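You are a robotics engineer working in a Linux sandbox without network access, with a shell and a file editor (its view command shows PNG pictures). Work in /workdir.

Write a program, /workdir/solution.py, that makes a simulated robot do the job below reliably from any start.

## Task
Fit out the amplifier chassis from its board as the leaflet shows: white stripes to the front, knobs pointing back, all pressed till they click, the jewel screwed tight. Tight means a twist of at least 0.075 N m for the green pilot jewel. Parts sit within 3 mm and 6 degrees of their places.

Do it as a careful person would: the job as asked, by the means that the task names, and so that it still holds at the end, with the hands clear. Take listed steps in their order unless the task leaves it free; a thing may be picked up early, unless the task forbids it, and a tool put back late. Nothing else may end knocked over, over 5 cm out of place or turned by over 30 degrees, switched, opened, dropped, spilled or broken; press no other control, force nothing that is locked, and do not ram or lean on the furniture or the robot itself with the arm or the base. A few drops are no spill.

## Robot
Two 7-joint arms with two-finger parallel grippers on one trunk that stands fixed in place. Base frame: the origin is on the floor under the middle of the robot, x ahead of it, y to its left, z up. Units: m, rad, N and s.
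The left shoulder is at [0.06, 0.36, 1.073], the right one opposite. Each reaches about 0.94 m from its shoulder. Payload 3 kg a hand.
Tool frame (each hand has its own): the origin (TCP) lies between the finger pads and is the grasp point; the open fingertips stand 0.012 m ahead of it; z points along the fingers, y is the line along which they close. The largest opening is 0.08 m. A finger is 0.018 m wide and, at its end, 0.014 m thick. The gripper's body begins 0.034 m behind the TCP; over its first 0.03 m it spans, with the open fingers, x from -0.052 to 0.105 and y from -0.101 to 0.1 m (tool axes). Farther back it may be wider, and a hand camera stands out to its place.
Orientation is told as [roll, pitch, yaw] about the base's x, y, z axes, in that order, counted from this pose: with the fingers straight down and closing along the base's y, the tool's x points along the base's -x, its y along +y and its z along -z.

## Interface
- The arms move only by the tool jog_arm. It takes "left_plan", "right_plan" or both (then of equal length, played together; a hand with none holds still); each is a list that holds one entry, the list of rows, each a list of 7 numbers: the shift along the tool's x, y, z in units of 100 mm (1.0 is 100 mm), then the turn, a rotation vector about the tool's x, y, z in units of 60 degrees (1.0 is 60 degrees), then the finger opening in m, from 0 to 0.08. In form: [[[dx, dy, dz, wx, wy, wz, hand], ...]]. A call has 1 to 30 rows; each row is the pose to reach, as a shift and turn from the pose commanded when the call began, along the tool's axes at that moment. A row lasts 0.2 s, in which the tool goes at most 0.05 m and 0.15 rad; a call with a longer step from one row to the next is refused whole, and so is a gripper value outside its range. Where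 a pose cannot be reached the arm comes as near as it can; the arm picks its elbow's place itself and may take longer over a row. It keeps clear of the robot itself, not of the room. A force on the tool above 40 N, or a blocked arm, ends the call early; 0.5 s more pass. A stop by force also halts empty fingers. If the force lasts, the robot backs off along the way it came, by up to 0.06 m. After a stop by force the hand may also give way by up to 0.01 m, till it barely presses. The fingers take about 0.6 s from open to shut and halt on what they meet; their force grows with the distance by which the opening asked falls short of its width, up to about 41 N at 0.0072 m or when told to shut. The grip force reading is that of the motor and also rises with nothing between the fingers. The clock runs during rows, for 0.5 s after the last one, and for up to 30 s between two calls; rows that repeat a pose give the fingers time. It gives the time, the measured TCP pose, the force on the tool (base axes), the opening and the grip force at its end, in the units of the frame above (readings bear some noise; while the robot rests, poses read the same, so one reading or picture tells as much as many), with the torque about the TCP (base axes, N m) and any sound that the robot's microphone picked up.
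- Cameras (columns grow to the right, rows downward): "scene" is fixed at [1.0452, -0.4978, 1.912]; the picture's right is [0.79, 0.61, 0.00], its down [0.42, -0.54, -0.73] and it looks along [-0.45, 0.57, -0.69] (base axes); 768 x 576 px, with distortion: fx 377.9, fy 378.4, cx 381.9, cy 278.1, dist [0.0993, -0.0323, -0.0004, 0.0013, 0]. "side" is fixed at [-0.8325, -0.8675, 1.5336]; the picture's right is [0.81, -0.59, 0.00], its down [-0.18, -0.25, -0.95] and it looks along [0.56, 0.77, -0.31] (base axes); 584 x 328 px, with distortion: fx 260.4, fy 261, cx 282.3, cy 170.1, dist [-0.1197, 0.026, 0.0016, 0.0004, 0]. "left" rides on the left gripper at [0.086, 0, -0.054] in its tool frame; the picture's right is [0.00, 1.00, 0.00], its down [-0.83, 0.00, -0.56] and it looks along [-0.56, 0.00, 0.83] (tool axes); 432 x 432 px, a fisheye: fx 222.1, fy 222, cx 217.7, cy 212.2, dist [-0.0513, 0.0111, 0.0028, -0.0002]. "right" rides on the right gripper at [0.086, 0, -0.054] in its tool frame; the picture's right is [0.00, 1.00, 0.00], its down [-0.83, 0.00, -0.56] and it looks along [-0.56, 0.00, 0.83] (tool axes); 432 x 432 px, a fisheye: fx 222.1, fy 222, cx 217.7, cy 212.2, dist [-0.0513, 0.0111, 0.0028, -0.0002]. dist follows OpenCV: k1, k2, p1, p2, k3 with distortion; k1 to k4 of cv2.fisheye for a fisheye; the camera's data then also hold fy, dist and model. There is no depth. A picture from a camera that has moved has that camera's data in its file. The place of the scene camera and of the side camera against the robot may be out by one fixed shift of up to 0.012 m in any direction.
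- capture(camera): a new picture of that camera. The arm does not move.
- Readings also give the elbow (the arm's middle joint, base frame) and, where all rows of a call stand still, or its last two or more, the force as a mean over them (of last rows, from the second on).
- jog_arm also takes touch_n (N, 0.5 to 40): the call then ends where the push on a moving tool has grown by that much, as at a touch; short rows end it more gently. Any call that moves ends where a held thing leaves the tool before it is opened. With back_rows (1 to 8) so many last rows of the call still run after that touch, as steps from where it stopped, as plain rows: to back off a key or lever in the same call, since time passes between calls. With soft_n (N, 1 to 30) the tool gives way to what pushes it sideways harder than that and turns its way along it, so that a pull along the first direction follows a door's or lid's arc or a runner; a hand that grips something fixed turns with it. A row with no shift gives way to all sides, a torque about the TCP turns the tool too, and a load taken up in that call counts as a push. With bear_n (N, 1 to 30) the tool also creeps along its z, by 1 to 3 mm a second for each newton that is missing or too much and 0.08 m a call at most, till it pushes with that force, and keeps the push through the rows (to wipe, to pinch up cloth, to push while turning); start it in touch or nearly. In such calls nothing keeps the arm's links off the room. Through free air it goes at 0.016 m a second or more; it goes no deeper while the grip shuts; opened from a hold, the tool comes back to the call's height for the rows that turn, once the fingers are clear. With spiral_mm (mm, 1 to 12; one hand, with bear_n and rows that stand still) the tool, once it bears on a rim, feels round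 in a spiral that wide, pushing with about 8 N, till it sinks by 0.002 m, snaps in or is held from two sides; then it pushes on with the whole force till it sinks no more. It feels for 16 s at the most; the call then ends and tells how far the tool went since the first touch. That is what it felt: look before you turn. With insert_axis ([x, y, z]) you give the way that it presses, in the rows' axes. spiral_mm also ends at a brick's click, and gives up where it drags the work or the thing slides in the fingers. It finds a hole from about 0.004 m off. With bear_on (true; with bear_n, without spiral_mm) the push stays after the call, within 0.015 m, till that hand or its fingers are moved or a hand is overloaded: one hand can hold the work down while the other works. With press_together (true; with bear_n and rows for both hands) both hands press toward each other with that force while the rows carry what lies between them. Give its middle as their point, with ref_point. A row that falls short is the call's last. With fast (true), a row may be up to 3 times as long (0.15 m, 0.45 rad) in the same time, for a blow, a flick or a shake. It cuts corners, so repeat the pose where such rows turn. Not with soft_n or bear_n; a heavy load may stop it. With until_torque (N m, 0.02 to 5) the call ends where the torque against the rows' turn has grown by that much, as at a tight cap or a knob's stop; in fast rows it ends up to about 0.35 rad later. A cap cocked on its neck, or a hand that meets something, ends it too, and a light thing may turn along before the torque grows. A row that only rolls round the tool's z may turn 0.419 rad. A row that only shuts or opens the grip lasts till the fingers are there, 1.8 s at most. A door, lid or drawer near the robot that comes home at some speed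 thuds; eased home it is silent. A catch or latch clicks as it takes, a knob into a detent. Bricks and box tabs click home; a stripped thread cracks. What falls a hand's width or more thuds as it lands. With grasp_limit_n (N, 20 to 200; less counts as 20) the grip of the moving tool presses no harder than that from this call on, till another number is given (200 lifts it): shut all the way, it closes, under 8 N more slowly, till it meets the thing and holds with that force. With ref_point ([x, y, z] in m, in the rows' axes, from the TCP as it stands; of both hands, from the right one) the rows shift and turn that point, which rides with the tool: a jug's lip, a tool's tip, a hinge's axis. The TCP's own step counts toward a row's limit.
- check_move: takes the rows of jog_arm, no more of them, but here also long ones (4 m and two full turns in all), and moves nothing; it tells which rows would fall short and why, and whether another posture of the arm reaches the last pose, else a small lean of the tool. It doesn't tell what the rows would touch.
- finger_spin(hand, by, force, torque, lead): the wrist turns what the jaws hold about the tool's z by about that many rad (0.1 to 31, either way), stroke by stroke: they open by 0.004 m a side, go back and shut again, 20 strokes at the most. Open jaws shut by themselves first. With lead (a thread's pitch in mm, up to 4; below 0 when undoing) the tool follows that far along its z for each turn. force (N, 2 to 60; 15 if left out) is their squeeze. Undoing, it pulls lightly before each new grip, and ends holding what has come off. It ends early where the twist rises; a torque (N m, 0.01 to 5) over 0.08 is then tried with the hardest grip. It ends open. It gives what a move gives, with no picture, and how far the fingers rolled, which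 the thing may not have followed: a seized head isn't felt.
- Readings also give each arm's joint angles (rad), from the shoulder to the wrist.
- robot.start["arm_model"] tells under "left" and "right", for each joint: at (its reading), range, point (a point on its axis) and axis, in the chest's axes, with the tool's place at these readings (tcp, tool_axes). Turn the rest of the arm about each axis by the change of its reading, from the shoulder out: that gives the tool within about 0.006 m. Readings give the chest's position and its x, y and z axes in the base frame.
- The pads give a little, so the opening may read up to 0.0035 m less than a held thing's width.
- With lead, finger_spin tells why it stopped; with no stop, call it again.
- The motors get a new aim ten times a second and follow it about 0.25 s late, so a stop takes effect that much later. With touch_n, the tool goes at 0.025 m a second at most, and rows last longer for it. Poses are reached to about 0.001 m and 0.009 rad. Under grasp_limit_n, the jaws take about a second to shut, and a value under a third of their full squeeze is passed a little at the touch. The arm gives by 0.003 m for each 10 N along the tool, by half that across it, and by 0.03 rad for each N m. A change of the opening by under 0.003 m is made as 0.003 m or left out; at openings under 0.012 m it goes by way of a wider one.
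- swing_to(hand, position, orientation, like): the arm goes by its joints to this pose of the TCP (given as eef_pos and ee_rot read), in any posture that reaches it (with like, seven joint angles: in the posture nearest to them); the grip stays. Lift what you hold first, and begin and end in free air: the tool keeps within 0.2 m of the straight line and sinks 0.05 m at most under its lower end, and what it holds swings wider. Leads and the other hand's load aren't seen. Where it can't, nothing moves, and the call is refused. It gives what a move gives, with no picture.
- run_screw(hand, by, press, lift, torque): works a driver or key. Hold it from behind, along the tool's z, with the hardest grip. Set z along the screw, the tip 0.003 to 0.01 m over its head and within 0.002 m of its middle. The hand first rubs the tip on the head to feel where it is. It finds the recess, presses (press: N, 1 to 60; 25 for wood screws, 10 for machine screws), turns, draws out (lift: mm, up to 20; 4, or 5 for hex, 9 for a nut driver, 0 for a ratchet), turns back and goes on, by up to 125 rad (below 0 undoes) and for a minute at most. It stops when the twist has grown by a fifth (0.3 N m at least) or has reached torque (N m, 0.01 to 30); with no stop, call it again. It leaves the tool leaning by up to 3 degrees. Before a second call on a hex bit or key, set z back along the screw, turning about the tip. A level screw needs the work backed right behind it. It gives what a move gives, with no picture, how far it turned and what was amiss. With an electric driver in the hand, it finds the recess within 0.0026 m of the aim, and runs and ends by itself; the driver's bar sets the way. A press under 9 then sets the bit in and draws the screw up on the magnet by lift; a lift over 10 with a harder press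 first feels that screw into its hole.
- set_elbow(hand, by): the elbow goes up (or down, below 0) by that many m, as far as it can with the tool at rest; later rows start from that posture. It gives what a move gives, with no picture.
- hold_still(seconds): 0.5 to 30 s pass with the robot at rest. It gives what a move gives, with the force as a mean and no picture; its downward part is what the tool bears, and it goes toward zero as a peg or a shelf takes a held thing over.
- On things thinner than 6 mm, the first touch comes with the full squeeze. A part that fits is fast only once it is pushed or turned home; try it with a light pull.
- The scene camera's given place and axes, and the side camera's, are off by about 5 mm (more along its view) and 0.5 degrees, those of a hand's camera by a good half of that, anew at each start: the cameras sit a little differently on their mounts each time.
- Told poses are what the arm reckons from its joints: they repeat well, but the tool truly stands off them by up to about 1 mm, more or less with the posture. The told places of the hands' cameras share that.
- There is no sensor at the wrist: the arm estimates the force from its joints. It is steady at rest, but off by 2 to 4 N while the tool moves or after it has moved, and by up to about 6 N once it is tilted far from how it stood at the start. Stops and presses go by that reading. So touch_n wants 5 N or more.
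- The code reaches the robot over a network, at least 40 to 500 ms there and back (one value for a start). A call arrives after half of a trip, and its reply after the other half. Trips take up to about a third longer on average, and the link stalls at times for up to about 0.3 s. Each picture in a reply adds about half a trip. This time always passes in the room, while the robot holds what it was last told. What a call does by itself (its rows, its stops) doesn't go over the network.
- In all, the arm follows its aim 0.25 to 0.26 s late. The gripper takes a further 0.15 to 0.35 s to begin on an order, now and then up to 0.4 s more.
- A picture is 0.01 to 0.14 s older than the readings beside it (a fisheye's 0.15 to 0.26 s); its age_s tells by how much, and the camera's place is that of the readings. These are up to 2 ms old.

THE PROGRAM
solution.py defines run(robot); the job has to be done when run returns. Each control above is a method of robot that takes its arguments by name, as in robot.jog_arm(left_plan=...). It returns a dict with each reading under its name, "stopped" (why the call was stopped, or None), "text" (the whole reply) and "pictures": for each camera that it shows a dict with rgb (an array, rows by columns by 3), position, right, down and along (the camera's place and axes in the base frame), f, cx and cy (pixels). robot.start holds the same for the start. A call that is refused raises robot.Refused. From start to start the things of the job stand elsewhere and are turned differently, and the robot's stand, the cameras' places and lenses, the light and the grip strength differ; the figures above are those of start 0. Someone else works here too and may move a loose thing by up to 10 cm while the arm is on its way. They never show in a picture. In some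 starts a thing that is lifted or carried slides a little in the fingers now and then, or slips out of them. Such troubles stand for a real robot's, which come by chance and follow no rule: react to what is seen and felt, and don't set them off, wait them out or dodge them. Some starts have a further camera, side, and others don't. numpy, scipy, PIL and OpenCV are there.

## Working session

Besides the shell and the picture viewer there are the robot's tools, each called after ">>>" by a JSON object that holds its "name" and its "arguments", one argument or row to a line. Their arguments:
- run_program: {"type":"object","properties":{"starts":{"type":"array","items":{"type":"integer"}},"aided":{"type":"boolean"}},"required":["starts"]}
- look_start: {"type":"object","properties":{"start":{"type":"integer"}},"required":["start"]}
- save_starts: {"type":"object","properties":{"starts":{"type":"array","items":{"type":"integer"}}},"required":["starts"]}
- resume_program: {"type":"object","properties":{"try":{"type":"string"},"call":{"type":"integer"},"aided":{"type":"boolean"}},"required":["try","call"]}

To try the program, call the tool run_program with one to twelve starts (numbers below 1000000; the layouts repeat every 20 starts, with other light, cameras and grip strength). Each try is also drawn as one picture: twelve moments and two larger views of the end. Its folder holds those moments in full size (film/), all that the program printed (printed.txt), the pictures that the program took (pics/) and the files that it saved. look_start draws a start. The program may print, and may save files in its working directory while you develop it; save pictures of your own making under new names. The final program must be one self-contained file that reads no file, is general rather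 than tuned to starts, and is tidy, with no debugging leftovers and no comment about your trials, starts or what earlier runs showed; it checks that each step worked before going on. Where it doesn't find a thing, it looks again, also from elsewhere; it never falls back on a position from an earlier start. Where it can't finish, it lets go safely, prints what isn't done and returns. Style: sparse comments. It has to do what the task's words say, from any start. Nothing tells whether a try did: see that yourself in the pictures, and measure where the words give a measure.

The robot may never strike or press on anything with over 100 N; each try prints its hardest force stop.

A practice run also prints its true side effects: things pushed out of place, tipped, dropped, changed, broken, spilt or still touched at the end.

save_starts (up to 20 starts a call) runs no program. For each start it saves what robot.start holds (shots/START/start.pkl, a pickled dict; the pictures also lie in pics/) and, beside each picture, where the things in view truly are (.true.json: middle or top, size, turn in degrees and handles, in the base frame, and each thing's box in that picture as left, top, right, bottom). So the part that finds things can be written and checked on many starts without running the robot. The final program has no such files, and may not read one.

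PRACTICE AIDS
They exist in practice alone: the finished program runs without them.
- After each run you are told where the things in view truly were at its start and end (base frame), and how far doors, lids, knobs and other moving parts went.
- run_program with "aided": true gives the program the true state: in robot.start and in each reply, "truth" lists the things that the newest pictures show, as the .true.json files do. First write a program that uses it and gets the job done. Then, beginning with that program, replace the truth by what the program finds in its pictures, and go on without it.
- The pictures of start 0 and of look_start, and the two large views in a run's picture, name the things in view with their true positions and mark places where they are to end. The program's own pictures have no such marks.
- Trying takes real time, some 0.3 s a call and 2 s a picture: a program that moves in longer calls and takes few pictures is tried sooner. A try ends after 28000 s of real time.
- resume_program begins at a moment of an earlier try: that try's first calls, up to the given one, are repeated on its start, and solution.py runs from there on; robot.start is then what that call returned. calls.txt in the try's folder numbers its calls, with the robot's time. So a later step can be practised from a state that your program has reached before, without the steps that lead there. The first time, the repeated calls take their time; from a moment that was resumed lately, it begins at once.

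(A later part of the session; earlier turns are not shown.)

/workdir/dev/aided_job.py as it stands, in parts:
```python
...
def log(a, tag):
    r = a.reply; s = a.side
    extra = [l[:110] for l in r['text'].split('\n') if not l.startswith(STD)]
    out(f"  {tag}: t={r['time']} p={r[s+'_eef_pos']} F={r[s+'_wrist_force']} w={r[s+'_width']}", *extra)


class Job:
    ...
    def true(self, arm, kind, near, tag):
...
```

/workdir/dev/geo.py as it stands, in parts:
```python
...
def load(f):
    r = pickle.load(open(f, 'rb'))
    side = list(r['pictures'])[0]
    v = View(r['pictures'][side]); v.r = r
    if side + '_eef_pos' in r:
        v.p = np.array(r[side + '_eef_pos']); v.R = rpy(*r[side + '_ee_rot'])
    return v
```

>>> {"name": "run_program", "arguments": {
  "starts": [5,6,7,8,9,10,11,12,13,14,15,16],
  "aided": true
}}

```text
start 5: the program ran to its end; ended at 430 s after 263 calls; force stops 1, the hardest at 40 N; side effects: none; picture: runs/013_start5/film.png
truly, at the start (base frame, m): blue filter can middle [0.75, 0.365, 0.934], turned -65.0 degrees; brown-based rectifier valve middle [0.75, 0.29, 0.937], turned -120.0 degrees; tall power valve middle [0.825, 0.29, 0.947], turned -75.0 degrees; tall power valve middle [0.825, 0.365, 0.947], turned -110.0 degrees; small preamp valve middle [0.825, -0.172, 0.924], turned -90.0 degrees; small preamp valve middle [0.825, -0.227, 0.924], turned -90.0 degrees; small preamp valve middle [0.825, -0.282, 0.924], turned -90.0 degrees; valve shield middle [0.75, -0.172, 0.926], turned -90.0 degrees; valve shield middle [0.75, -0.227, 0.926], turned -90.0 degrees; valve shield middle [0.75, -0.282, 0.926], turned -90.0 degrees; oxblood pointer knob middle [0.68, 0.29, 0.904], turned -50.0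 degrees; oxblood pointer knob middle [0.68, 0.365, 0.904], turned -115.0 degrees; green pilot jewel middle [0.68, -0.225, 0.903], turned -90.0 degrees; flux cleaner spray trigger middle [0.955, -0.389, 1.06], turned to -0.0 degrees (shut 0.0, open 20.0); amplifier chassis middle [0.763, 0.05, 0.954], turned -90.0 degrees
truly, at the end (base frame, m): blue filter can middle [0.748, 0.195, 0.982], turned -90.0 degrees; brown-based rectifier valve middle [0.748, 0.125, 0.985], turned -90.0 degrees; tall power valve middle [0.816, 0.09, 0.995], turned -90.0 degrees; tall power valve middle [0.816, 0.02, 0.995], turned -89.0 degrees; small preamp valve middle [0.747, -0.029, 0.975], turned -11.0 degrees; small preamp valve middle [0.747, -0.085, 0.975], turned -50.0 degrees; valve shield middle [0.747, 0.025, 0.976], turned -111.0 degrees; valve shield middle [0.712, -0.254, 0.909], turned -54.0 degrees; valve shield middle [0.747, -0.085, 0.976], turned -60.0 degrees; oxblood pointer knob middle [0.697, 0.0, 0.954], turned -90.0 degrees; oxblood pointer knob middle [0.697, -0.06, 0.954], turned -89.0 degrees; green pilot jewel middle [0.698, 0.16, 0.957], turned 147.0 degrees; amplifier chassis middle [0.763, 0.05, 0.954], turned -90.0 degrees; amplifier kit board middle [0.755, 0.05, 0.894], turned -90.0 degrees; amplifier leaflet middle [0.746, 0.641, 1.013], turned -92.0 degrees; pedal enclosure middle [0.925, -0.24, 0.895], turned -180.0 degrees
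truly, parts that move: flux cleaner spray trigger turns from 0 (shut) to 20 (open) degrees: -0 at the start, -0 to -0 on the way, -0 at the end; cell tester test button slides from 0 (shut) to 4 (open) mm: -0 at the start, -0 to -0 on the way, -0 at the end; tester bay spring contact slides from 0 (shut) to 5 (open) mm: -0 at the start, -0 to -0 on the way, -0 at the end
  TRAVEL !!!! False 0.014929377735262261 [ 0.75  -0.227  1.069] [ 0.74650581 -0.02795898  1.069     ]
    true over shield #55: off [  -0.7  -54.8 -117.5] yaw -90.0 tilt 0 !!!!
  LOST !!!!: t=401.3 p=[0.7507, -0.2271, 1.0644] F=[-1.1, -0.1, -0.5] w=0.0
    true lost shield #56: off [  -0.7  -54.9 -117.4] yaw -90.0 tilt 0 !!!!
  lies !!!! [([0.747, 0.025, 0.976], -111.0, 0), ([0.712, -0.254, 0.909], -54.0, 90), ([0.75, -0.282, 0.926], -90.0, 0)]

start 6: the program ran to its end; ended at 557 s after 246 calls; force stops 0; side effects: none; picture: runs/013_start6/film.png
truly, at the start (base frame, m): blue filter can middle [0.75, 0.365, 0.934], turned -65.0 degrees; brown-based rectifier valve middle [0.75, 0.29, 0.937], turned -120.0 degrees; tall power valve middle [0.825, 0.29, 0.947], turned -75.0 degrees; tall power valve middle [0.825, 0.365, 0.947], turned -110.0 degrees; small preamp valve middle [0.825, -0.172, 0.924], turned -90.0 degrees; small preamp valve middle [0.825, -0.227, 0.924], turned -90.0 degrees; small preamp valve middle [0.825, -0.282, 0.924], turned -90.0 degrees; valve shield middle [0.75, -0.172, 0.926], turned -90.0 degrees; valve shield middle [0.75, -0.227, 0.926], turned -90.0 degrees; valve shield middle [0.75, -0.282, 0.926], turned -90.0 degrees; oxblood pointer knob middle [0.68, 0.29, 0.904], turned -50.0 degrees; oxblood pointer knob middle [0.68,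 0.365, 0.904], turned -115.0 degrees; green pilot jewel middle [0.68, -0.225, 0.903], turned -90.0 degrees; amplifier chassis middle [0.763, 0.05, 0.954], turned -90.0 degrees; amplifier kit board middle [0.755, 0.05, 0.894], turned -90.0 degrees; flux cleaner spray trigger middle [0.955, -0.39, 1.06], turned to -0.0 degrees (shut 0.0, open 20.0)
truly, at the end (base frame, m): blue filter can middle [0.749, 0.195, 0.982], turned -90.0 degrees; brown-based rectifier valve middle [0.749, 0.125, 0.985], turned -90.0 degrees; tall power valve middle [0.817, 0.089, 0.995], turned -89.0 degrees; tall power valve middle [0.827, 0.373, 0.924], turned 174.0 degrees; small preamp valve middle [0.748, 0.024, 0.975], turned -151.0 degrees; small preamp valve middle [0.748, -0.03, 0.975], turned -92.0 degrees; small preamp valve middle [0.746, -0.085, 0.975], turned -129.0 degrees; valve shield middle [0.748, 0.025, 0.976], turned -110.0 degrees; valve shield middle [0.748, -0.03, 0.976], turned -88.0 degrees; valve shield middle [0.747, -0.085, 0.976], turned -131.0 degrees; oxblood pointer knob middle [0.698, 0.0, 0.954], turned -91.0 degrees; oxblood pointer knob middle [0.698, -0.06, 0.954], turned -90.0 degrees; green pilot jewel middle [0.699, 0.16, 0.957], turned -88.0 degrees; amplifier chassis middle [0.764, 0.05, 0.954], turned -90.0 degrees; amplifier kit board middle [0.756, 0.05, 0.894], turned -90.0 degrees; flux cleaner spray trigger middle [0.955, -0.39, 1.06], turned to -0.0 degrees (shut 0.0, open 20.0)
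truly, parts that move: flux cleaner spray trigger turns from 0 (shut) to 20 (open) degrees: -0 at the start, -0 to -0 on the way, -0 at the end; tester bay spring contact slides from 0 (shut) to 5 (open) mm: -0 at the start, -0 to -0 on the way, -0 at the end; cell tester test button slides from 0 (shut) to 4 (open) mm: -0 at the start, -0 to -0 on the way, -0 at the end
  TRAVEL !!!! False 0.025536723783736837 [0.827 0.365 1.004] [0.826 0.29  0.998]
    true over power valve #23: off [  0.   83.1 -68.9] yaw 175.0 tilt 92 !!!!
  LOST !!!!: t=298.9 p=[0.826, 0.29, 0.9979] F=[-0.5, 0.2, -0.2] w=0.0
    true lost power valve #24: off [  1.   83.  -68.9] yaw 175.0 tilt 92 !!!!
  lies !!!! [([0.817, 0.09, 0.995], -89.0, 0), ([0.827, 0.373, 0.924], 175.0, 92)]

start 7: the program ran to its end; ended at 561 s after 267 calls; force stops 0; side effects: none; picture: runs/013_start7/film.png
truly, at the start (base frame, m): blue filter can middle [0.75, 0.365, 0.934], turned -65.0 degrees; brown-based rectifier valve middle [0.75, 0.29, 0.937], turned -120.0 degrees; tall power valve middle [0.825, 0.29, 0.947], turned -75.0 degrees; tall power valve middle [0.825, 0.365, 0.947], turned -110.0 degrees; small preamp valve middle [0.825, -0.172, 0.924], turned -90.0 degrees; small preamp valve middle [0.825, -0.227, 0.924], turned -90.0 degrees; small preamp valve middle [0.825, -0.282, 0.924], turned -90.0 degrees; valve shield middle [0.75, -0.172, 0.926], turned -90.0 degrees; valve shield middle [0.75, -0.227, 0.926], turned -90.0 degrees; valve shield middle [0.75, -0.282, 0.926], turned -90.0 degrees; oxblood pointer knob middle [0.68, 0.29, 0.904], turned -50.0 degrees; oxblood pointer knob middle [0.68, 0.365, 0.904], turned -115.0 degrees; green pilot jewel middle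 [0.68, -0.225, 0.903], turned -90.0 degrees; amplifier chassis middle [0.763, 0.05, 0.954], turned -90.0 degrees; flux cleaner spray trigger middle [0.955, -0.39, 1.06], turned to -0.0 degrees (shut 0.0, open 20.0); amplifier kit board middle [0.755, 0.05, 0.894], turned -90.0 degrees
truly, at the end (base frame, m): blue filter can middle [0.749, 0.195, 0.982], turned -90.0 degrees; brown-based rectifier valve middle [0.749, 0.125, 0.985], turned -90.0 degrees; tall power valve middle [0.816, 0.09, 0.995], turned -88.0 degrees; tall power valve middle [0.816, 0.02, 0.995], turned -90.0 degrees; small preamp valve middle [0.748, 0.025, 0.975], turned -140.0 degrees; small preamp valve middle [0.748, -0.03, 0.975], turned -11.0 degrees; small preamp valve middle [0.748, -0.085, 0.975], turned -50.0 degrees; valve shield middle [0.748, 0.025, 0.976], turned -110.0 degrees; valve shield middle [0.748, -0.03, 0.976], turned -7.0 degrees; valve shield middle [0.747, -0.085, 0.976], turned -50.0 degrees; oxblood pointer knob middle [0.698, 0.0, 0.954], turned -90.0 degrees; oxblood pointer knob middle [0.698, -0.06, 0.954], turned -89.0 degrees; green pilot jewel middle [0.698, 0.16, 0.956], turned 142.0 degrees; amplifier chassis middle [0.764, 0.05, 0.954], turned -90.0 degrees; amplifier kit board middle [0.756, 0.05, 0.894], turned -90.0 degrees; flux cleaner spray trigger middle [0.955, -0.39, 1.06], turned to -0.0 degrees (shut 0.0, open 20.0)
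truly, parts that move: flux cleaner spray trigger turns from 0 (shut) to 20 (open) degrees: -0 at the start, -0 to -0 on the way, -0 at the end; cell tester test button slides from 0 (shut) to 4 (open) mm: -0 at the start, -0 to -0 on the way, -0 at the end; tester bay spring contact slides from 0 (shut) to 5 (open) mm: -0 at the start, -0 to -0 on the way, -0 at the end

start 8: the program ran to its end; ended at 492 s after 263 calls; force stops 0; side effects: none; picture: runs/013_start8/film.png
truly, at the start (base frame, m): blue filter can middle [0.75, 0.365, 0.934], turned -65.0 degrees; brown-based rectifier valve middle [0.75, 0.29, 0.937], turned -120.0 degrees; tall power valve middle [0.825, 0.29, 0.947], turned -75.0 degrees; tall power valve middle [0.825, 0.365, 0.947], turned -110.0 degrees; small preamp valve middle [0.825, -0.172, 0.924], turned -90.0 degrees; small preamp valve middle [0.825, -0.227, 0.924], turned -90.0 degrees; small preamp valve middle [0.825, -0.282, 0.924], turned -90.0 degrees; valve shield middle [0.75, -0.172, 0.926], turned -90.0 degrees; valve shield middle [0.75, -0.227, 0.926], turned -90.0 degrees; valve shield middle [0.75, -0.282, 0.926], turned -90.0 degrees; oxblood pointer knob middle [0.68, 0.29, 0.904], turned -50.0 degrees; oxblood pointer knob middle [0.68, 0.365, 0.904], turned -115.0 degrees; green pilot jewel middle [0.68, -0.225, 0.903], turned -90.0 degrees; amplifier chassis middle [0.763, 0.05, 0.954], turned -90.0 degrees; amplifier kit board middle [0.755, 0.05, 0.894], turned -90.0 degrees; flux cleaner spray trigger middle [0.955, -0.389, 1.06], turned to -0.0 degrees (shut 0.0, open 20.0)
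truly, at the end (base frame, m): blue filter can middle [0.748, 0.195, 0.982], turned -90.0 degrees; brown-based rectifier valve middle [0.748, 0.125, 0.985], turned -90.0 degrees; tall power valve middle [0.817, 0.09, 0.995], turned -89.0 degrees; tall power valve middle [0.816, 0.02, 0.995], turned -91.0 degrees; valve shield middle [0.748, 0.025, 0.976], turned -110.0 degrees; valve shield middle [0.748, -0.03, 0.976], turned -8.0 degrees; valve shield middle [0.747, -0.085, 0.976], turned -50.0 degrees; oxblood pointer knob middle [0.698, 0.0, 0.954], turned -90.0 degrees; oxblood pointer knob middle [0.698, -0.06, 0.954], turned -90.0 degrees; green pilot jewel middle [0.698, 0.16, 0.956], turned 90.0 degrees; amplifier chassis middle [0.764, 0.05, 0.954], turned -90.0 degrees; amplifier kit board middle [0.756, 0.05, 0.894], turned -90.0 degrees; flux cleaner spray trigger middle [0.955, -0.389, 1.06], turned to -0.0 degrees (shut 0.0, open 20.0); amplifier leaflet middle [0.734, 0.647, 1.013], turned -90.0 degrees; pedal enclosure middle [0.925, -0.24, 0.895], turned -180.0 degrees
truly, parts that move: flux cleaner spray trigger turns from 0 (shut) to 20 (open) degrees: -0 at the start, -0 to -0 on the way, -0 at the end; cell tester test button slides from 0 (shut) to 4 (open) mm: -0 at the start, -0 to -0 on the way, -0 at the end; tester bay spring contact slides from 0 (shut) to 5 (open) mm: -0 at the start, -0 to -0 on the way, -0 at the end

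start 9: the program ran to its end; ended at 620 s after 269 calls; force stops 1, the hardest at 40 N; side effects: none; picture: runs/013_start9/film.png
truly, at the start (base frame, m): blue filter can middle [0.75, 0.365, 0.934], turned -65.0 degrees; brown-based rectifier valve middle [0.75, 0.29, 0.937], turned -120.0 degrees; tall power valve middle [0.825, 0.29, 0.947], turned -75.0 degrees; tall power valve middle [0.825, 0.365, 0.947], turned -110.0 degrees; small preamp valve middle [0.825, -0.172, 0.924], turned -90.0 degrees; small preamp valve middle [0.825, -0.227, 0.924], turned -90.0 degrees; small preamp valve middle [0.825, -0.282, 0.924], turned -90.0 degrees; valve shield middle [0.75, -0.172, 0.926], turned -90.0 degrees; valve shield middle [0.75, -0.227, 0.926], turned -90.0 degrees; valve shield middle [0.75, -0.282, 0.926], turned -90.0 degrees; oxblood pointer knob middle [0.68, 0.29, 0.904], turned -50.0 degrees; oxblood pointer knob middle [0.68, 0.365, 0.904], turned -115.0 degrees; green pilot jewel middle [0.68, -0.225, 0.903], turned -90.0 degrees; flux cleaner spray trigger middle [0.955, -0.39, 1.06], turned to -0.0 degrees (shut 0.0, open 20.0); amplifier chassis middle [0.763, 0.05, 0.954], turned -90.0 degrees; amplifier kit board middle [0.755, 0.05, 0.894], turned -90.0 degrees
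truly, at the end (base frame, m): blue filter can middle [0.748, 0.195, 0.982], turned -90.0 degrees; brown-based rectifier valve middle [0.748, 0.125, 0.985], turned -90.0 degrees; tall power valve middle [0.817, 0.089, 0.995], turned -88.0 degrees; tall power valve middle [0.816, 0.019, 0.995], turned -90.0 degrees; valve shield middle [0.748, 0.025, 0.976], turned -110.0 degrees; valve shield middle [0.747, -0.03, 0.976], turned -5.0 degrees; valve shield middle [0.747, -0.085, 0.976], turned -51.0 degrees; oxblood pointer knob middle [0.698, 0.0, 0.954], turned -90.0 degrees; oxblood pointer knob middle [0.697, -0.06, 0.954], turned -90.0 degrees; green pilot jewel middle [0.698, 0.16, 0.957], turned -159.0 degrees; amplifier chassis middle [0.764, 0.05, 0.954], turned -90.0 degrees; amplifier kit board middle [0.755, 0.05, 0.894], turned -90.0 degrees; amplifier leaflet middle [0.774, 0.638, 1.013], turned -89.0 degrees; pedal enclosure middle [0.925, -0.24, 0.895], turned 180.0 degrees
truly, parts that move: flux cleaner spray trigger turns from 0 (shut) to 20 (open) degrees: -0 at the start, -0 to -0 on the way, -0 at the end; cell tester test button slides from 0 (shut) to 4 (open) mm: -0 at the start, -0 to -0 on the way, -0 at the end; tester bay spring contact slides from 0 (shut) to 5 (open) mm: -0 at the start, -0 to -0 on the way, -0 at the end

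start 10: the program ran to its end; ended at 507 s after 289 calls; force stops 1, the hardest at 40 N; side effects: none; picture: runs/013_start10/film.png
truly, at the start (base frame, m): blue filter can middle [0.75, 0.365, 0.934], turned -65.0 degrees; brown-based rectifier valve middle [0.75, 0.29, 0.937], turned -120.0 degrees; tall power valve middle [0.825, 0.29, 0.947], turned -75.0 degrees; tall power valve middle [0.825, 0.365, 0.947], turned -110.0 degrees; small preamp valve middle [0.825, -0.172, 0.924], turned -90.0 degrees; small preamp valve middle [0.825, -0.227, 0.924], turned -90.0 degrees; small preamp valve middle [0.825, -0.282, 0.924], turned -90.0 degrees; valve shield middle [0.75, -0.172, 0.926], turned -90.0 degrees; valve shield middle [0.75, -0.227, 0.926], turned -90.0 degrees; valve shield middle [0.75, -0.282, 0.926], turned -90.0 degrees; oxblood pointer knob middle [0.68, 0.29, 0.904], turned -50.0 degrees; oxblood pointer knob middle [0.68, 0.365, 0.904], turned -115.0 degrees; green pilot jewel middle [0.68, -0.225, 0.903], turned -90.0 degrees; amplifier chassis middle [0.763, 0.05, 0.954], turned -90.0 degrees; amplifier kit board middle [0.755, 0.05, 0.894], turned -90.0 degrees
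truly, at the end (base frame, m): blue filter can middle [0.747, 0.195, 0.982], turned -89.0 degrees; brown-based rectifier valve middle [0.748, 0.125, 0.985], turned -89.0 degrees; tall power valve middle [0.816, 0.09, 0.995], turned -88.0 degrees; tall power valve middle [0.816, 0.02, 0.995], turned -90.0 degrees; small preamp valve middle [0.747, -0.085, 0.975], turned -50.0 degrees; valve shield middle [0.747, 0.025, 0.976], turned -110.0 degrees; valve shield middle [0.747, -0.03, 0.976], turned -4.0 degrees; valve shield middle [0.747, -0.085, 0.976], turned -50.0 degrees; oxblood pointer knob middle [0.697, 0.0, 0.954], turned -90.0 degrees; oxblood pointer knob middle [0.697, -0.06, 0.954], turned -89.0 degrees; green pilot jewel middle [0.697, 0.16, 0.957], turned 144.0 degrees; amplifier chassis middle [0.763, 0.05, 0.954], turned -90.0 degrees; amplifier kit board middle [0.755, 0.05, 0.894], turned -90.0 degrees; pedal enclosure middle [0.925, -0.24, 0.895], turned 180.0 degrees; amplifier leaflet middle [0.786, 0.644, 1.013], turned -90.0 degrees
truly, parts that move: flux cleaner spray trigger turns from 0 (shut) to 20 (open) degrees: -0 at the start, -0 to -0 on the way, -0 at the end; cell tester test button slides from 0 (shut) to 4 (open) mm: -0 at the start, -0 to -0 on the way, -0 at the end; tester bay spring contact slides from 0 (shut) to 5 (open) mm: -0 at the start, -0 to -0 on the way, -0 at the end

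start 11: the program ran to its end; ended at 579 s after 284 calls; force stops 0; side effects: none; picture: runs/013_start11/film.png
truly, at the start (base frame, m): blue filter can middle [0.75, 0.365, 0.934], turned -65.0 degrees; brown-based rectifier valve middle [0.75, 0.29, 0.937], turned -120.0 degrees; tall power valve middle [0.825, 0.29, 0.947], turned -75.0 degrees; tall power valve middle [0.825, 0.365, 0.947], turned -110.0 degrees; small preamp valve middle [0.825, -0.172, 0.924], turned -90.0 degrees; small preamp valve middle [0.825, -0.227, 0.924], turned -90.0 degrees; small preamp valve middle [0.825, -0.282, 0.924], turned -90.0 degrees; valve shield middle [0.75, -0.172, 0.926], turned -90.0 degrees; valve shield middle [0.75, -0.227, 0.926], turned -90.0 degrees; valve shield middle [0.75, -0.282, 0.926], turned -90.0 degrees; oxblood pointer knob middle [0.68, 0.29, 0.904], turned -50.0 degrees; oxblood pointer knob middle [0.68, 0.365, 0.904], turned -115.0 degrees; green pilot jewel middle [0.68, -0.225, 0.903], turned -90.0 degrees; amplifier chassis middle [0.763, 0.05, 0.954], turned -90.0 degrees; flux cleaner spray trigger middle [0.955, -0.39, 1.06], turned to -0.0 degrees (shut 0.0, open 20.0); amplifier kit board middle [0.755, 0.05, 0.894], turned -90.0 degrees
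truly, at the end (base frame, m): blue filter can middle [0.749, 0.194, 0.982], turned -90.0 degrees; brown-based rectifier valve middle [0.748, 0.124, 0.985], turned -90.0 degrees; tall power valve middle [0.817, 0.089, 0.995], turned -89.0 degrees; tall power valve middle [0.817, 0.019, 0.995], turned -91.0 degrees; small preamp valve middle [0.748, -0.03, 0.975], turned -10.0 degrees; small preamp valve middle [0.748, -0.086, 0.975], turned -50.0 degrees; valve shield middle [0.748, 0.028, 0.986], turned -113.0 degrees; valve shield middle [0.748, -0.031, 0.976], turned -8.0 degrees; valve shield middle [0.748, -0.086, 0.976], turned -50.0 degrees; oxblood pointer knob middle [0.698, 0.0, 0.954], turned -90.0 degrees; oxblood pointer knob middle [0.698, -0.06, 0.954], turned -90.0 degrees; green pilot jewel middle [0.699, 0.16, 0.957], turned 41.0 degrees; amplifier chassis middle [0.764, 0.049, 0.954], turned -90.0 degrees; amplifier kit board middle [0.756, 0.05, 0.894], turned -90.0 degrees; flux cleaner spray trigger middle [0.955, -0.39, 1.06], turned to -0.0 degrees (shut 0.0, open 20.0); amplifier leaflet middle [0.737, 0.648, 1.013], turned -90.0 degrees
truly, parts that move: flux cleaner spray trigger turns from 0 (shut) to 20 (open) degrees: -0 at the start, -0 to -0 on the way, -0 at the end; tester bay spring contact slides from 0 (shut) to 5 (open) mm: -0 at the start, -0 to -0 on the way, -0 at the end; cell tester test button slides from 0 (shut) to 4 (open) mm: -0 at the start, -0 to -0 on the way, -0 at the end
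    true over knob #11: off [ 0.9 -2.3 -0.2] yaw -90.0 tilt 5 !!!!
    true hover knob #13: off [ 21. -50.   0.] yaw -116.0 tilt 0 !!!!
  NOSNAP !!!! shield
    true done shield #53: off [ 1.  3. 11.] yaw -113.0 tilt 2 !!!!

start 12: the program ran to its end; ended at 563 s after 269 calls; force stops 0; side effects: none; picture: runs/013_start12/film.png
truly, at the start (base frame, m): blue filter can middle [0.75, 0.365, 0.934], turned -65.0 degrees; brown-based rectifier valve middle [0.75, 0.29, 0.937], turned -120.0 degrees; tall power valve middle [0.825, 0.29, 0.947], turned -75.0 degrees; tall power valve middle [0.825, 0.365, 0.947], turned -110.0 degrees; small preamp valve middle [0.825, -0.172, 0.924], turned -90.0 degrees; small preamp valve middle [0.825, -0.227, 0.924], turned -90.0 degrees; small preamp valve middle [0.825, -0.282, 0.924], turned -90.0 degrees; valve shield middle [0.75, -0.172, 0.926], turned -90.0 degrees; valve shield middle [0.75, -0.227, 0.926], turned -90.0 degrees; valve shield middle [0.75, -0.282, 0.926], turned -90.0 degrees; oxblood pointer knob middle [0.68, 0.29, 0.904], turned -50.0 degrees; oxblood pointer knob middle [0.68, 0.365, 0.904], turned -115.0 degrees; green pilot jewel middle [0.68, -0.225, 0.903], turned -90.0 degrees; amplifier chassis middle [0.763, 0.05, 0.954], turned -90.0 degrees; amplifier kit board middle [0.755, 0.05, 0.894], turned -90.0 degrees
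truly, at the end (base frame, m): blue filter can middle [0.748, 0.195, 0.982], turned -90.0 degrees; brown-based rectifier valve middle [0.748, 0.125, 0.985], turned -91.0 degrees; tall power valve middle [0.816, 0.09, 0.995], turned -89.0 degrees; tall power valve middle [0.816, 0.02, 0.995], turned -90.0 degrees; valve shield middle [0.748, 0.025, 0.976], turned -110.0 degrees; valve shield middle [0.747, -0.03, 0.976], turned -7.0 degrees; valve shield middle [0.747, -0.085, 0.976], turned -50.0 degrees; oxblood pointer knob middle [0.697, 0.0, 0.954], turned -90.0 degrees; oxblood pointer knob middle [0.697, -0.06, 0.954], turned -90.0 degrees; green pilot jewel middle [0.698, 0.16, 0.956], turned 151.0 degrees; amplifier chassis middle [0.764, 0.05, 0.954], turned -90.0 degrees; amplifier kit board middle [0.755, 0.05, 0.894], turned -90.0 degrees; flux cleaner spray trigger middle [0.955, -0.389, 1.06], turned to -0.0 degrees (shut 0.0, open 20.0); amplifier leaflet middle [0.75, 0.643, 1.013], turned -87.0 degrees; pedal enclosure middle [0.925, -0.24, 0.895], turned -180.0 degrees
truly, parts that move: flux cleaner spray trigger turns from 0 (shut) to 20 (open) degrees: -0 at the start, -0 to -0 on the way, -0 at the end; cell tester test button slides from 0 (shut) to 4 (open) mm: -0 at the start, -0 to -0 on the way, -0 at the end; power supply voltage selector turns from 0 (shut) to 270 (open) degrees: 0 at the start, 0 to 0 on the way, 0 at the end; tester bay spring contact slides from 0 (shut) to 5 (open) mm: -0 at the start, -0 to -0 on the way, -0 at the end

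start 13: the program ran to its end; ended at 475 s after 264 calls; force stops 2, the hardest at 40 N; side effects: none; picture: runs/013_start13/film.png
truly, at the start (base frame, m): blue filter can middle [0.75, 0.365, 0.934], turned -65.0 degrees; brown-based rectifier valve middle [0.75, 0.29, 0.937], turned -120.0 degrees; tall power valve middle [0.825, 0.29, 0.947], turned -75.0 degrees; tall power valve middle [0.825, 0.365, 0.947], turned -110.0 degrees; small preamp valve middle [0.825, -0.172, 0.924], turned -90.0 degrees; small preamp valve middle [0.825, -0.227, 0.924], turned -90.0 degrees; small preamp valve middle [0.825, -0.282, 0.924], turned -90.0 degrees; valve shield middle [0.75, -0.172, 0.926], turned -90.0 degrees; valve shield middle [0.75, -0.227, 0.926], turned -90.0 degrees; valve shield middle [0.75, -0.282, 0.926], turned -90.0 degrees; oxblood pointer knob middle [0.68, 0.29, 0.904], turned -50.0 degrees; oxblood pointer knob middle [0.68, 0.365, 0.904], turned -115.0 degrees; green pilot jewel middle [0.68, -0.225, 0.903], turned -90.0 degrees; flux cleaner spray trigger middle [0.955, -0.39, 1.06], turned to -0.0 degrees (shut 0.0, open 20.0); amplifier chassis middle [0.763, 0.05, 0.954], turned -90.0 degrees; amplifier kit board middle [0.755, 0.05, 0.894], turned -90.0 degrees
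truly, at the end (base frame, m): blue filter can middle [0.748, 0.195, 0.982], turned -90.0 degrees; brown-based rectifier valve middle [0.748, 0.125, 0.985], turned -90.0 degrees; tall power valve middle [0.815, 0.09, 0.995], turned -89.0 degrees; tall power valve middle [0.816, 0.02, 0.995], turned -90.0 degrees; valve shield middle [0.747, 0.025, 0.976], turned -111.0 degrees; valve shield middle [0.747, -0.03, 0.976], turned -9.0 degrees; valve shield middle [0.747, -0.085, 0.976], turned -50.0 degrees; oxblood pointer knob middle [0.697, 0.0, 0.954], turned -90.0 degrees; oxblood pointer knob middle [0.697, -0.06, 0.954], turned -90.0 degrees; green pilot jewel middle [0.698, 0.16, 0.957], turned 139.0 degrees; amplifier chassis middle [0.763, 0.05, 0.954], turned -90.0 degrees; amplifier kit board middle [0.755, 0.05, 0.894], turned -90.0 degrees; amplifier leaflet middle [0.741, 0.647, 1.013], turned -90.0 degrees; pedal enclosure middle [0.925, -0.24, 0.895], turned 180.0 degrees
truly, parts that move: flux cleaner spray trigger turns from 0 (shut) to 20 (open) degrees: -0 at the start, -0 to -0 on the way, -0 at the end; tester bay spring contact slides from 0 (shut) to 5 (open) mm: -0 at the start, -0 to -0 on the way, -0 at the end; cell tester test button slides from 0 (shut) to 4 (open) mm: -0 at the start, -0 to -0 on the way, -0 at the end

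start 14: the program crashed; ended at 0 s after 1 calls; force stops 0; side effects: none; picture: runs/013_start14/film.png
truly, at the start (base frame, m): blue filter can middle [0.75, 0.365, 0.934], turned -65.0 degrees; brown-based rectifier valve middle [0.75, 0.29, 0.937], turned -120.0 degrees; tall power valve middle [0.825, 0.29, 0.947], turned -75.0 degrees; tall power valve middle [0.825, 0.365, 0.947], turned -110.0 degrees; small preamp valve middle [0.825, -0.172, 0.924], turned -90.0 degrees; small preamp valve middle [0.825, -0.227, 0.924], turned -90.0 degrees; small preamp valve middle [0.825, -0.282, 0.924], turned -90.0 degrees; valve shield middle [0.75, -0.172, 0.926], turned -90.0 degrees; valve shield middle [0.75, -0.227, 0.926], turned -90.0 degrees; valve shield middle [0.75, -0.282, 0.926], turned -90.0 degrees; oxblood pointer knob middle [0.68, 0.29, 0.904], turned -50.0 degrees; oxblood pointer knob middle [0.68, 0.365, 0.904], turned -115.0 degrees; green pilot jewel middle [0.68, -0.225, 0.903], turned -90.0 degrees; flux cleaner spray trigger middle [0.955, -0.39, 1.06], turned to -0.0 degrees (shut 0.0, open 20.0); amplifier chassis middle [0.763, 0.05, 0.954], turned -90.0 degrees; amplifier kit board middle [0.755, 0.05, 0.894], turned -90.0 degrees
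truly, at the end (base frame, m): blue filter can middle [0.75, 0.365, 0.934], turned -65.0 degrees; brown-based rectifier valve middle [0.75, 0.29, 0.937], turned -120.0 degrees; tall power valve middle [0.825, 0.29, 0.947], turned -75.0 degrees; tall power valve middle [0.825, 0.365, 0.947], turned -110.0 degrees; small preamp valve middle [0.825, -0.172, 0.924], turned -90.0 degrees; small preamp valve middle [0.825, -0.227, 0.924], turned -90.0 degrees; small preamp valve middle [0.825, -0.282, 0.924], turned -90.0 degrees; valve shield middle [0.75, -0.172, 0.926], turned -90.0 degrees; valve shield middle [0.75, -0.227, 0.926], turned -90.0 degrees; valve shield middle [0.75, -0.282, 0.926], turned -90.0 degrees; oxblood pointer knob middle [0.68, 0.29, 0.904], turned -50.0 degrees; oxblood pointer knob middle [0.68, 0.365, 0.904], turned -115.0 degrees; green pilot jewel middle [0.68, -0.225, 0.903], turned -90.0 degrees; flux cleaner spray trigger middle [0.955, -0.39, 1.06], turned to -0.0 degrees (shut 0.0, open 20.0); amplifier chassis middle [0.763, 0.05, 0.954], turned -90.0 degrees; amplifier kit board middle [0.755, 0.05, 0.894], turned -90.0 degrees
truly, parts that move: flux cleaner spray trigger turns from 0 (shut) to 20 (open) degrees: -0 at the start, -0 to -0 on the way, -0 at the end
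Traceback (most recent call last):
  File "solution.py", line 458, in run
    Job(robot).run()
    ~~~~~~~~~~~~~~^^
  File "solution.py", line 433, in run
    right.move((np.array([0.55, -0.3, 1.18]), 0, 0))
    ~~~~~~~~~~^^^^^^^^^^^^^^^^^^^^^^^^^^^^^^^^^^^^^^
  File "solution.py", line 221, in move
    return self.play(poses + poses[-1:] * rest, **options)
           ~~~~~~~~~^^^^^^^^^^^^^^^^^^^^^^^^^^^^^^^^^^^^^^
  File "solution.py", line 200, in play
    self.note(self.robot.jog_arm(**{f'{self.side}_plan': [np.array(rows).tolist()]}, **options))
              ~~~~~~~~~~~~~~~~~~^^^^^^^^^^^^^^^^^^^^^^^^^^^^^^^^^^^^^^^^^^^^^^^^^^^^^^^^^^^^^^^
Refused: 0.0801 is not a number from 0 to 0.08

start 15: the program ran to its end; ended at 529 s after 270 calls; force stops 1, the hardest at 40 N; side effects: none; picture: runs/013_start15/film.png
truly, at the start (base frame, m): blue filter can middle [0.75, 0.365, 0.934], turned -65.0 degrees; brown-based rectifier valve middle [0.75, 0.29, 0.937], turned -120.0 degrees; tall power valve middle [0.825, 0.29, 0.947], turned -75.0 degrees; tall power valve middle [0.825, 0.365, 0.947], turned -110.0 degrees; small preamp valve middle [0.825, -0.172, 0.924], turned -90.0 degrees; small preamp valve middle [0.825, -0.227, 0.924], turned -90.0 degrees; small preamp valve middle [0.825, -0.282, 0.924], turned -90.0 degrees; valve shield middle [0.75, -0.172, 0.926], turned -90.0 degrees; valve shield middle [0.75, -0.227, 0.926], turned -90.0 degrees; valve shield middle [0.75, -0.282, 0.926], turned -90.0 degrees; oxblood pointer knob middle [0.68, 0.29, 0.904], turned -50.0 degrees; oxblood pointer knob middle [0.68, 0.365, 0.904], turned -115.0 degrees; green pilot jewel middle [0.68, -0.225, 0.903], turned -90.0 degrees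; amplifier chassis middle [0.763, 0.05, 0.954], turned -90.0 degrees; amplifier kit board middle [0.755, 0.05, 0.894], turned -90.0 degrees
truly, at the end (base frame, m): blue filter can middle [0.749, 0.195, 0.982], turned -90.0 degrees; brown-based rectifier valve middle [0.748, 0.125, 0.985], turned -91.0 degrees; tall power valve middle [0.817, 0.09, 0.995], turned -89.0 degrees; tall power valve middle [0.816, 0.02, 0.995], turned -90.0 degrees; valve shield middle [0.748, 0.025, 0.976], turned -111.0 degrees; valve shield middle [0.748, -0.03, 0.976], turned -6.0 degrees; valve shield middle [0.747, -0.085, 0.976], turned -50.0 degrees; oxblood pointer knob middle [0.698, 0.0, 0.954], turned -90.0 degrees; oxblood pointer knob middle [0.698, -0.06, 0.955], turned -90.0 degrees; green pilot jewel middle [0.699, 0.16, 0.957], turned -110.0 degrees; amplifier chassis middle [0.764, 0.05, 0.954], turned -90.0 degrees; amplifier kit board middle [0.756, 0.05, 0.894], turned -90.0 degrees; amplifier leaflet middle [0.745, 0.64, 1.013], turned -90.0 degrees; pedal enclosure middle [0.925, -0.24, 0.895], turned 180.0 degrees
truly, parts that move: flux cleaner spray trigger turns from 0 (shut) to 20 (open) degrees: -0 at the start, -0 to -0 on the way, -0 at the end; tester bay spring contact slides from 0 (shut) to 5 (open) mm: -0 at the start, -0 to -0 on the way, -0 at the end; cell tester test button slides from 0 (shut) to 4 (open) mm: -0 at the start, -0 to -0 on the way, -0 at the end
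    true done jewel #4: off [-1. -3.  0.] yaw -112.0 tilt 0 !!!!
  NOSNAP !!!! knob
    true lifted preamp valve #46: off [ -0.1   0.4 -11. ] yaw -90.0 tilt 1 !!!!
    true over preamp valve #47: off [  0.    1.1 -10.6] yaw -49.0 tilt 2 !!!!

start 16: the program ran to its end; ended at 659 s after 281 calls; force stops 0; side effects: none; picture: runs/013_start16/film.png
truly, at the start (base frame, m): blue filter can middle [0.75, 0.365, 0.934], turned -65.0 degrees; brown-based rectifier valve middle [0.75, 0.29, 0.937], turned -120.0 degrees; tall power valve middle [0.825, 0.29, 0.947], turned -75.0 degrees; tall power valve middle [0.825, 0.365, 0.947], turned -110.0 degrees; small preamp valve middle [0.825, -0.172, 0.924], turned -90.0 degrees; small preamp valve middle [0.825, -0.227, 0.924], turned -90.0 degrees; small preamp valve middle [0.825, -0.282, 0.924], turned -90.0 degrees; valve shield middle [0.75, -0.172, 0.926], turned -90.0 degrees; valve shield middle [0.75, -0.227, 0.926], turned -90.0 degrees; valve shield middle [0.75, -0.282, 0.926], turned -90.0 degrees; oxblood pointer knob middle [0.68, 0.29, 0.904], turned -50.0 degrees; oxblood pointer knob middle [0.68, 0.365, 0.904], turned -115.0 degrees; green pilot jewel middle [0.68, -0.225, 0.903], turned -90.0 degrees; amplifier chassis middle [0.763, 0.05, 0.954], turned -90.0 degrees; amplifier kit board middle [0.755, 0.05, 0.894], turned -90.0 degrees
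truly, at the end (base frame, m): blue filter can middle [0.751, 0.194, 0.982], turned -90.0 degrees; brown-based rectifier valve middle [0.75, 0.124, 0.985], turned -91.0 degrees; tall power valve middle [0.818, 0.089, 0.995], turned -89.0 degrees; tall power valve middle [0.817, 0.019, 0.995], turned -90.0 degrees; small preamp valve middle [0.749, -0.086, 0.975], turned -50.0 degrees; valve shield middle [0.749, 0.024, 0.976], turned -111.0 degrees; valve shield middle [0.749, -0.031, 0.976], turned -8.0 degrees; valve shield middle [0.749, -0.086, 0.976], turned -51.0 degrees; oxblood pointer knob middle [0.699, 0.0, 0.954], turned -90.0 degrees; oxblood pointer knob middle [0.699, -0.06, 0.954], turned -90.0 degrees; green pilot jewel middle [0.7, 0.16, 0.957], turned 41.0 degrees; amplifier chassis middle [0.766, 0.049, 0.954], turned -90.0 degrees; amplifier kit board middle [0.757, 0.05, 0.894], turned -90.0 degrees; amplifier leaflet middle [0.745, 0.64, 1.013], turned -90.0 degrees; flux cleaner spray trigger middle [0.955, -0.39, 1.06], turned to -0.0 degrees (shut 0.0, open 20.0); pedal enclosure middle [0.925, -0.24, 0.895], turned 180.0 degrees
truly, parts that move: flux cleaner spray trigger turns from 0 (shut) to 20 (open) degrees: -0 at the start, -0 to -0 on the way, -0 at the end; tester bay spring contact slides from 0 (shut) to 5 (open) mm: -0 at the start, -0 to -0 on the way, -0 at the end; cell tester test button slides from 0 (shut) to 4 (open) mm: -0 at the start, -0 to -0 on the way, -0 at the end
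    true done jewel #4: off [-1. -6.  0.] yaw -111.0 tilt 0 !!!!
  CHASSIS !!!! [0.766, 0.049, 0.954] -90.0
    true done jewel #8: off [3. 0. 1.] yaw 41.0 tilt 0 !!!!
    true hover knob #9: off [4. 0. 0.] yaw -50.0 tilt 0 !!!!
    true hover knob #14: off [4. 0. 0.] yaw -115.0 tilt 0 !!!!
    true hover power valve #19: off [ 4. -1.  0.] yaw -75.0 tilt 0 !!!!
    true hover power valve #24: off [ 4. -1.  0.] yaw -110.0 tilt 0 !!!!
    true hover rectifier #33: off [4. 0. 0.] yaw -120.0 tilt 0 !!!!
    true hover filter can #38: off [4. 0. 0.] yaw -65.0 tilt 0 !!!!
```

```bash
cd /workdir; python3 - <<'E'
import pickle,glob
for s in (5,7,8,9,10,12,13,15,16):
  d=f'runs/013_start{s}'
  last=None; o=[]
  for f in sorted(glob.glob(d+'/s_*.pkl'))+sorted(glob.glob(d+'/v*.pkl')):
    r=pickle.load(open(f,'rb'))
    for t in r['truth']:
        if 'leaflet' in t['name']:
            v=(t['centre'][:2],t['yaw'])
            if v!=last: o.append((f.split('/')[-1][:-4],r.get('tag'),r.get('kind'),v))
            last=v
  print(s,o)
import json
for s in range(20):
  for f in glob.glob(f'shots/{s}/**/*.true.json',recursive=True):
    d=json.load(open(f)); d=d if isinstance(d,list) else d['things']
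    for t in d:
        if 'leaflet' in t['name']: print(s,f.split('/')[-1],t['centre'],t['yaw'],end=' | ')
E
grep -h -A12 "^knob" runs/013_start10/log.txt | cut -c1-170
```

```text
5 [('v013', 'hover', 'knob', ([0.746, 0.641], -92.0))]
7 [('v013', 'hover', 'knob', ([0.758, 0.643], -89.0))]
8 [('v013', 'hover', 'knob', ([0.734, 0.647], -90.0))]
9 [('v013', 'hover', 'knob', ([0.774, 0.638], -89.0))]
10 [('v013', 'hover', 'knob', ([0.786, 0.644], -90.0))]
12 [('v013', 'hover', 'knob', ([0.75, 0.643], -87.0))]
13 [('v013', 'hover', 'knob', ([0.741, 0.647], -90.0))]
15 [('v013', 'hover', 'knob', ([0.745, 0.64], -90.0))]
16 [('v014', 'hover', 'knob', ([0.745, 0.64], -90.0))]
0 000_side.true.json [0.737, 0.646, 1.013] -91.0 | 0 000_scene.true.json [0.737, 0.646, 1.013] -91.0 | 0 000_right.true.json [0.737, 0.646, 1.013] -91.0 | 0 000_left.true.json [0.737, 0.646, 1.013] -91.0 | knob left [0.68  0.29  0.895] -> [0.697 0.    0.945] room 5.1 [-20. -60.  10.]
  route 0.1256 0.04 [0.6969 0.1603 0.9997] [0.68  0.29  0.948]
    true hover knob #9: off [0. 0. 0.] yaw -50.0 tilt 0 
  grip: t=124.6 p=[0.6799, 0.2893, 0.9122] F=[0.8, 0.0, 1.0] w=0.0207
  lift: t=126.0 p=[0.6797, 0.2894, 0.9237] F=[0.1, -0.9, 0.2] w=0.0207
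    true lifted knob #10: off [ 0.3 -0.4 -0.2] yaw -50.0 tilt 0 
  OFFSET [-0. -0.  0.] 0.0
    true over knob #11: off [ 0.3 -0.3 -0.4] yaw -90.0 tilt 0 
  touch 2.2: t=133.7 p=[0.6967, 0.0002, 0.9637] F=[0.6, -0.1, 1.6] w=0.0207 stopped in row 6 (left hand): the force on the tool changed by as much as was asked; the comma
  press [ 0.2 -0.2 -0.7]: t=137.4 p=[0.6972, -0.0002, 0.9608] F=[0.0, 0.8, 1.3] w=0.0207 heard: snap stopped in row 15 (left hand): the force on the tool changed by as mu
  open: t=138.6 p=[0.6972, -0.0004, 0.962] F=[-0.6, 0.2, 0.7] w=0.0357
    true done knob #12: off [-0.  0.  0.] yaw -90.0 tilt 0 
knob left [0.68  0.365 0.895] -> [ 0.697 -0.06   0.945] room 5.1 [20. 45. 10.]
  route 0.0957 0.04 [0.697  0.     0.9923] [0.68  0.365 0.948]
    true hover knob #13: off [0. 0. 0.] yaw -115.0 tilt 0 
  grip: t=150.8 p=[0.6802, 0.3652, 0.9112] F=[0.2, 0.9, 0.0] w=0.0211
  lift: t=152.0 p=[0.6801, 0.3652, 0.9232] F=[0.2, -0.5, -1.6] w=0.0211
    true lifted knob #14: off [-0.1 -0.2  0.3] yaw -115.0 tilt 0 
  OFFSET [ 0.7 -0.2  0. ] 0.7
    true over knob #15: off [-0.5  0.3  0.1] yaw -89.0 tilt 1 
  touch 4.1: t=160.4 p=[0.6976, -0.0601, 0.9656] F=[-0.7, -0.8, 0.0] w=0.0211 stopped in row 6 (left hand): the force on the tool changed by as much as was asked; the com
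  press [ 0.4  0.  -0.1]: t=164.1 p=[0.6974, -0.06, 0.9614] F=[-5.8, 2.4, 4.2] w=0.0211 heard: snap stopped in row 16 (left hand): the force on the tool changed by as muc
  open: t=165.8 p=[0.6974, -0.0599, 0.9614] F=[0.4, -0.9, 2.1] w=0.0361
    true done knob #16: off [-0.  0.  0.] yaw -89.0 tilt 0 
power valve left [0.825 0.29  0.909] -> [0.817 0.09  0.957] room 12.2 [-50. -65.  20.]
```

```bash
cd /workdir && python3 - <<'E'
import re,glob
from collections import defaultdict
T=defaultdict(list)
for f in sorted(glob.glob('runs/013_start*/log.txt')):
    s=f.split('start')[1].split('/')[0]
    cur=None
    for l in open(f):
        if not l.startswith(' '): kind=l.split(' left')[0].split(' right')[0]; cur=None
        elif 'OFFSET' in l: cur=[f's{s} o'+l.split()[-1]]; T[kind].append(cur)
        elif cur is not None:
            m=re.match(r'  (touch|straight|spiral|press|HARD|bear) (.*?): t=',l)
            if m:
                v=m.group(2)
                if m.group(1)=='touch': cur.append('t'+v)
                else:
                    a=[float(x) for x in v.strip('[]').split()]
                    if m.group(1)=='bear': a=[x*1000 for x in a]
                    cur.append(f"{m.group(1)[:2]}{a[2]:.0f}"+('*' if 'snap' in l else '')+(f'({a[0]:.0f},{a[1]:.0f})' if max(abs(a[0]),abs(a[1]))>2.4 else ''))
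            m=re.search(r'true done.*tilt (\d+)',l)
            if m and int(m.group(1))>1: cur.append('TILT'+m.group(1))
for k,v in T.items():
    print('==',k)
    for o in ('o0.0','o0.7','o1.4','o2.1'):
        print('  ',o,' | '.join(' '.join([c[0].split()[0]]+c[1:]) for c in v if c[0].endswith(o)))
E
```

```text
== jewel
   o0.0 
   o0.7 
   o1.4 
   o2.1 s10 t5.3 be3 | s11 t4.2 be0 | s12 t4.9 be0(-0,-2) | s13 t5.6 be2(-0,-3) | s15 t4.8 be0(-0,-3) | s16 t4.7 be1 | s5 t4.3 be0 | s6 t4.9 be1 | s7 t5.1 be1(1,-3) | s8 t4.8 be1 | s9 t5.2 be1(0,-2)
== knob
   o0.0 s10 t2.2 pr-1* | s11 t13.4 st13 sp1* | s12 t1.6 pr-2* | s13 t2.0 pr0* | s15 t1.1 pr-0* | s16 t2.0 pr0* | s5 t1.9 pr1* | s6 t1.8 pr2 HA-2* | s7 t2.0 pr1* | s8 t1.1 pr-0* | s9 t1.3 pr-0*
   o0.7 s10 t4.1 pr-0* | s11 t1.7 pr0* | s12 t1.5 pr-3* | s13 t1.3 pr-4* | s15 t1.3 pr1 HA1 | s16 t12.3 st12 sp1* | s5 t12.6 st2 pr1* | s6 t1.7 pr-0* | s7 t2.2 pr1* | s8 t11.1 st2 pr0* | s9 t10.4 st2 pr0*
   o1.4 
   o2.1 
== power valve
   o0.0 s10 t12.4 st5 pr-0* | s11 t12.3 st12 sp-1* | s12 t12.6 st12 sp-0* | s13 t11.6 st12 sp-2* | s15 t11.6 st12 sp-2* | s16 t12.7 st13 sp-0* | s5 t8.6 pr-1* | s7 t6.8 pr-0* | s8 t6.5 pr-0* | s9 t13.2 st13 sp0*
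   o0.7 
   o1.4 s10 t11.7 st6 pr0* | s11 t9.3 pr0* | s12 t6.6 pr1* | s13 t12.8 st13 sp-0* | s15 t7.0 pr0* | s16 t13.2 st13 sp0* | s5 t7.2 pr0* | s6 t6.8 pr0* | s7 t12.6 st13 sp-0* | s8 t5.4 pr-0* | s9 t11.3 st6 pr0*
   o2.1 
== rectifier
   o0.0 s6 t8.1 pr-1*
   o0.7 s10 t5.7 pr0* | s11 t6.6 pr-0* | s12 t12.0 st12 sp-2* | s13 t5.7 pr-1* | s15 t5.8 pr-0* | s16 t6.2 pr0* | s5 t6.4 pr-0* | s7 t6.1 pr-1* | s8 t12.5 st12 sp-1* | s9 t5.9 pr-1*
   o1.4 
   o2.1 
== filter can
   o0.0 
   o0.7 s6 t1.6 pr0*
   o1.4 s10 t12.0 st12 sp-0* | s11 t11.7 st1 pr-1* | s12 t12.7 st13 sp0* | s13 t1.0 pr-0* | s15 t1.8 pr-0* | s16 t12.4 st12 sp-0* | s5 t12.1 st2 pr0* | s7 t1.8 pr-0* | s8 t11.7 st12 sp-1* | s9 t1.5 pr0*
   o2.1 
== preamp valve
   o0.0 s10 t7.7 st4 pr-0* | s11 t7.4 st4 pr-0* | s12 t8.1 st4 pr0* | s13 t8.1 st4 sp2* TILT3 | s15 t6.3 st6 sp-2* | s16 t6.4 st-0* | s5 t5.9 st3 pr-1* | s6 t6.7 st7 sp-1* | s7 t7.5 st4 pr-0* | s8 t5.6 st-1* | s9 t6.8 st0*
   o0.7 s10 t6.3 st4 pr-1* | s11 t7.1 st4 pr-1* | s12 t5.2 st1 pr-4* | s13 t5.2 st5 sp-6* TILT2 | s15 t10.7 st11 | s16 t5.8 st-1* | s5 t6.7 st4 pr0* | s7 t7.3 st4 pr0* | s8 t6.8 st1* | s9 t7.2 st1*
   o1.4 s6 t7.5 st-0*
   o2.1 s10 t7.9 st5 sp1* | s11 t6.7 st7 sp0* | s12 t7.2 st3 pr-1* | s13 t7.4 st7(2,-0) sp1* TILT3 | s15 t7.1 st3 pr-1* | s16 t6.5 st6(3,0) sp-1* | s5 t5.9 st6(2,-1) sp-3* | s6 t5.8 st6 sp-2* | s7 t7.6 st4 pr-0*(2,0) | s8 t6.9 st0* | s9 t5.9 st6 sp-4*
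== shield
   o0.0 s10 t9.7 st9 sp-0* | s11 t10.0 st10 sp0* | s12 t1.9 pr0* | s13 t0.7 pr-0* | s15 t9.8 st10 sp-0* | s16 t9.5 st9 sp-1* | s5 t0.8 pr-0* | s7 t10.4 st10 sp1* | s8 t1.7 pr0* | s9 t1.8 pr0*
   o0.7 s6 t10.0 st10 sp-0*
   o1.4 s10 t1.7 pr0* | s11 t10.1 st10 sp10(-0,3) pr9(0,3) HA9(-0,3) TILT2 | s12 t10.1 st10 sp0* | s13 t9.8 st10 sp-2* | s15 t10.1 st10 sp1(2,0) pr0* | s16 t9.7 st10 sp-0* | s5 t10.5 st10 sp-0* | s6 t0.8 pr-1* | s7 t9.9 st10 sp-0* | s8 t10.1 st10 sp0* | s9 t1.5 pr0*
   o2.1 s10 t9.1 st9 sp-1* | s11 t10.5 st10 sp1* | s12 t10.0 st10 sp-0* | s13 t10.0 st10 sp-0* | s15 t10.4 st10 sp0* | s16 t12.0 st10(-1,3) sp-0* | s5 | s6 t9.9 st10 sp-1* | s7 t13.4 st12 sp-0* | s8 t9.5 st9 sp-0* | s9 t12.7 st10 sp-0*
```

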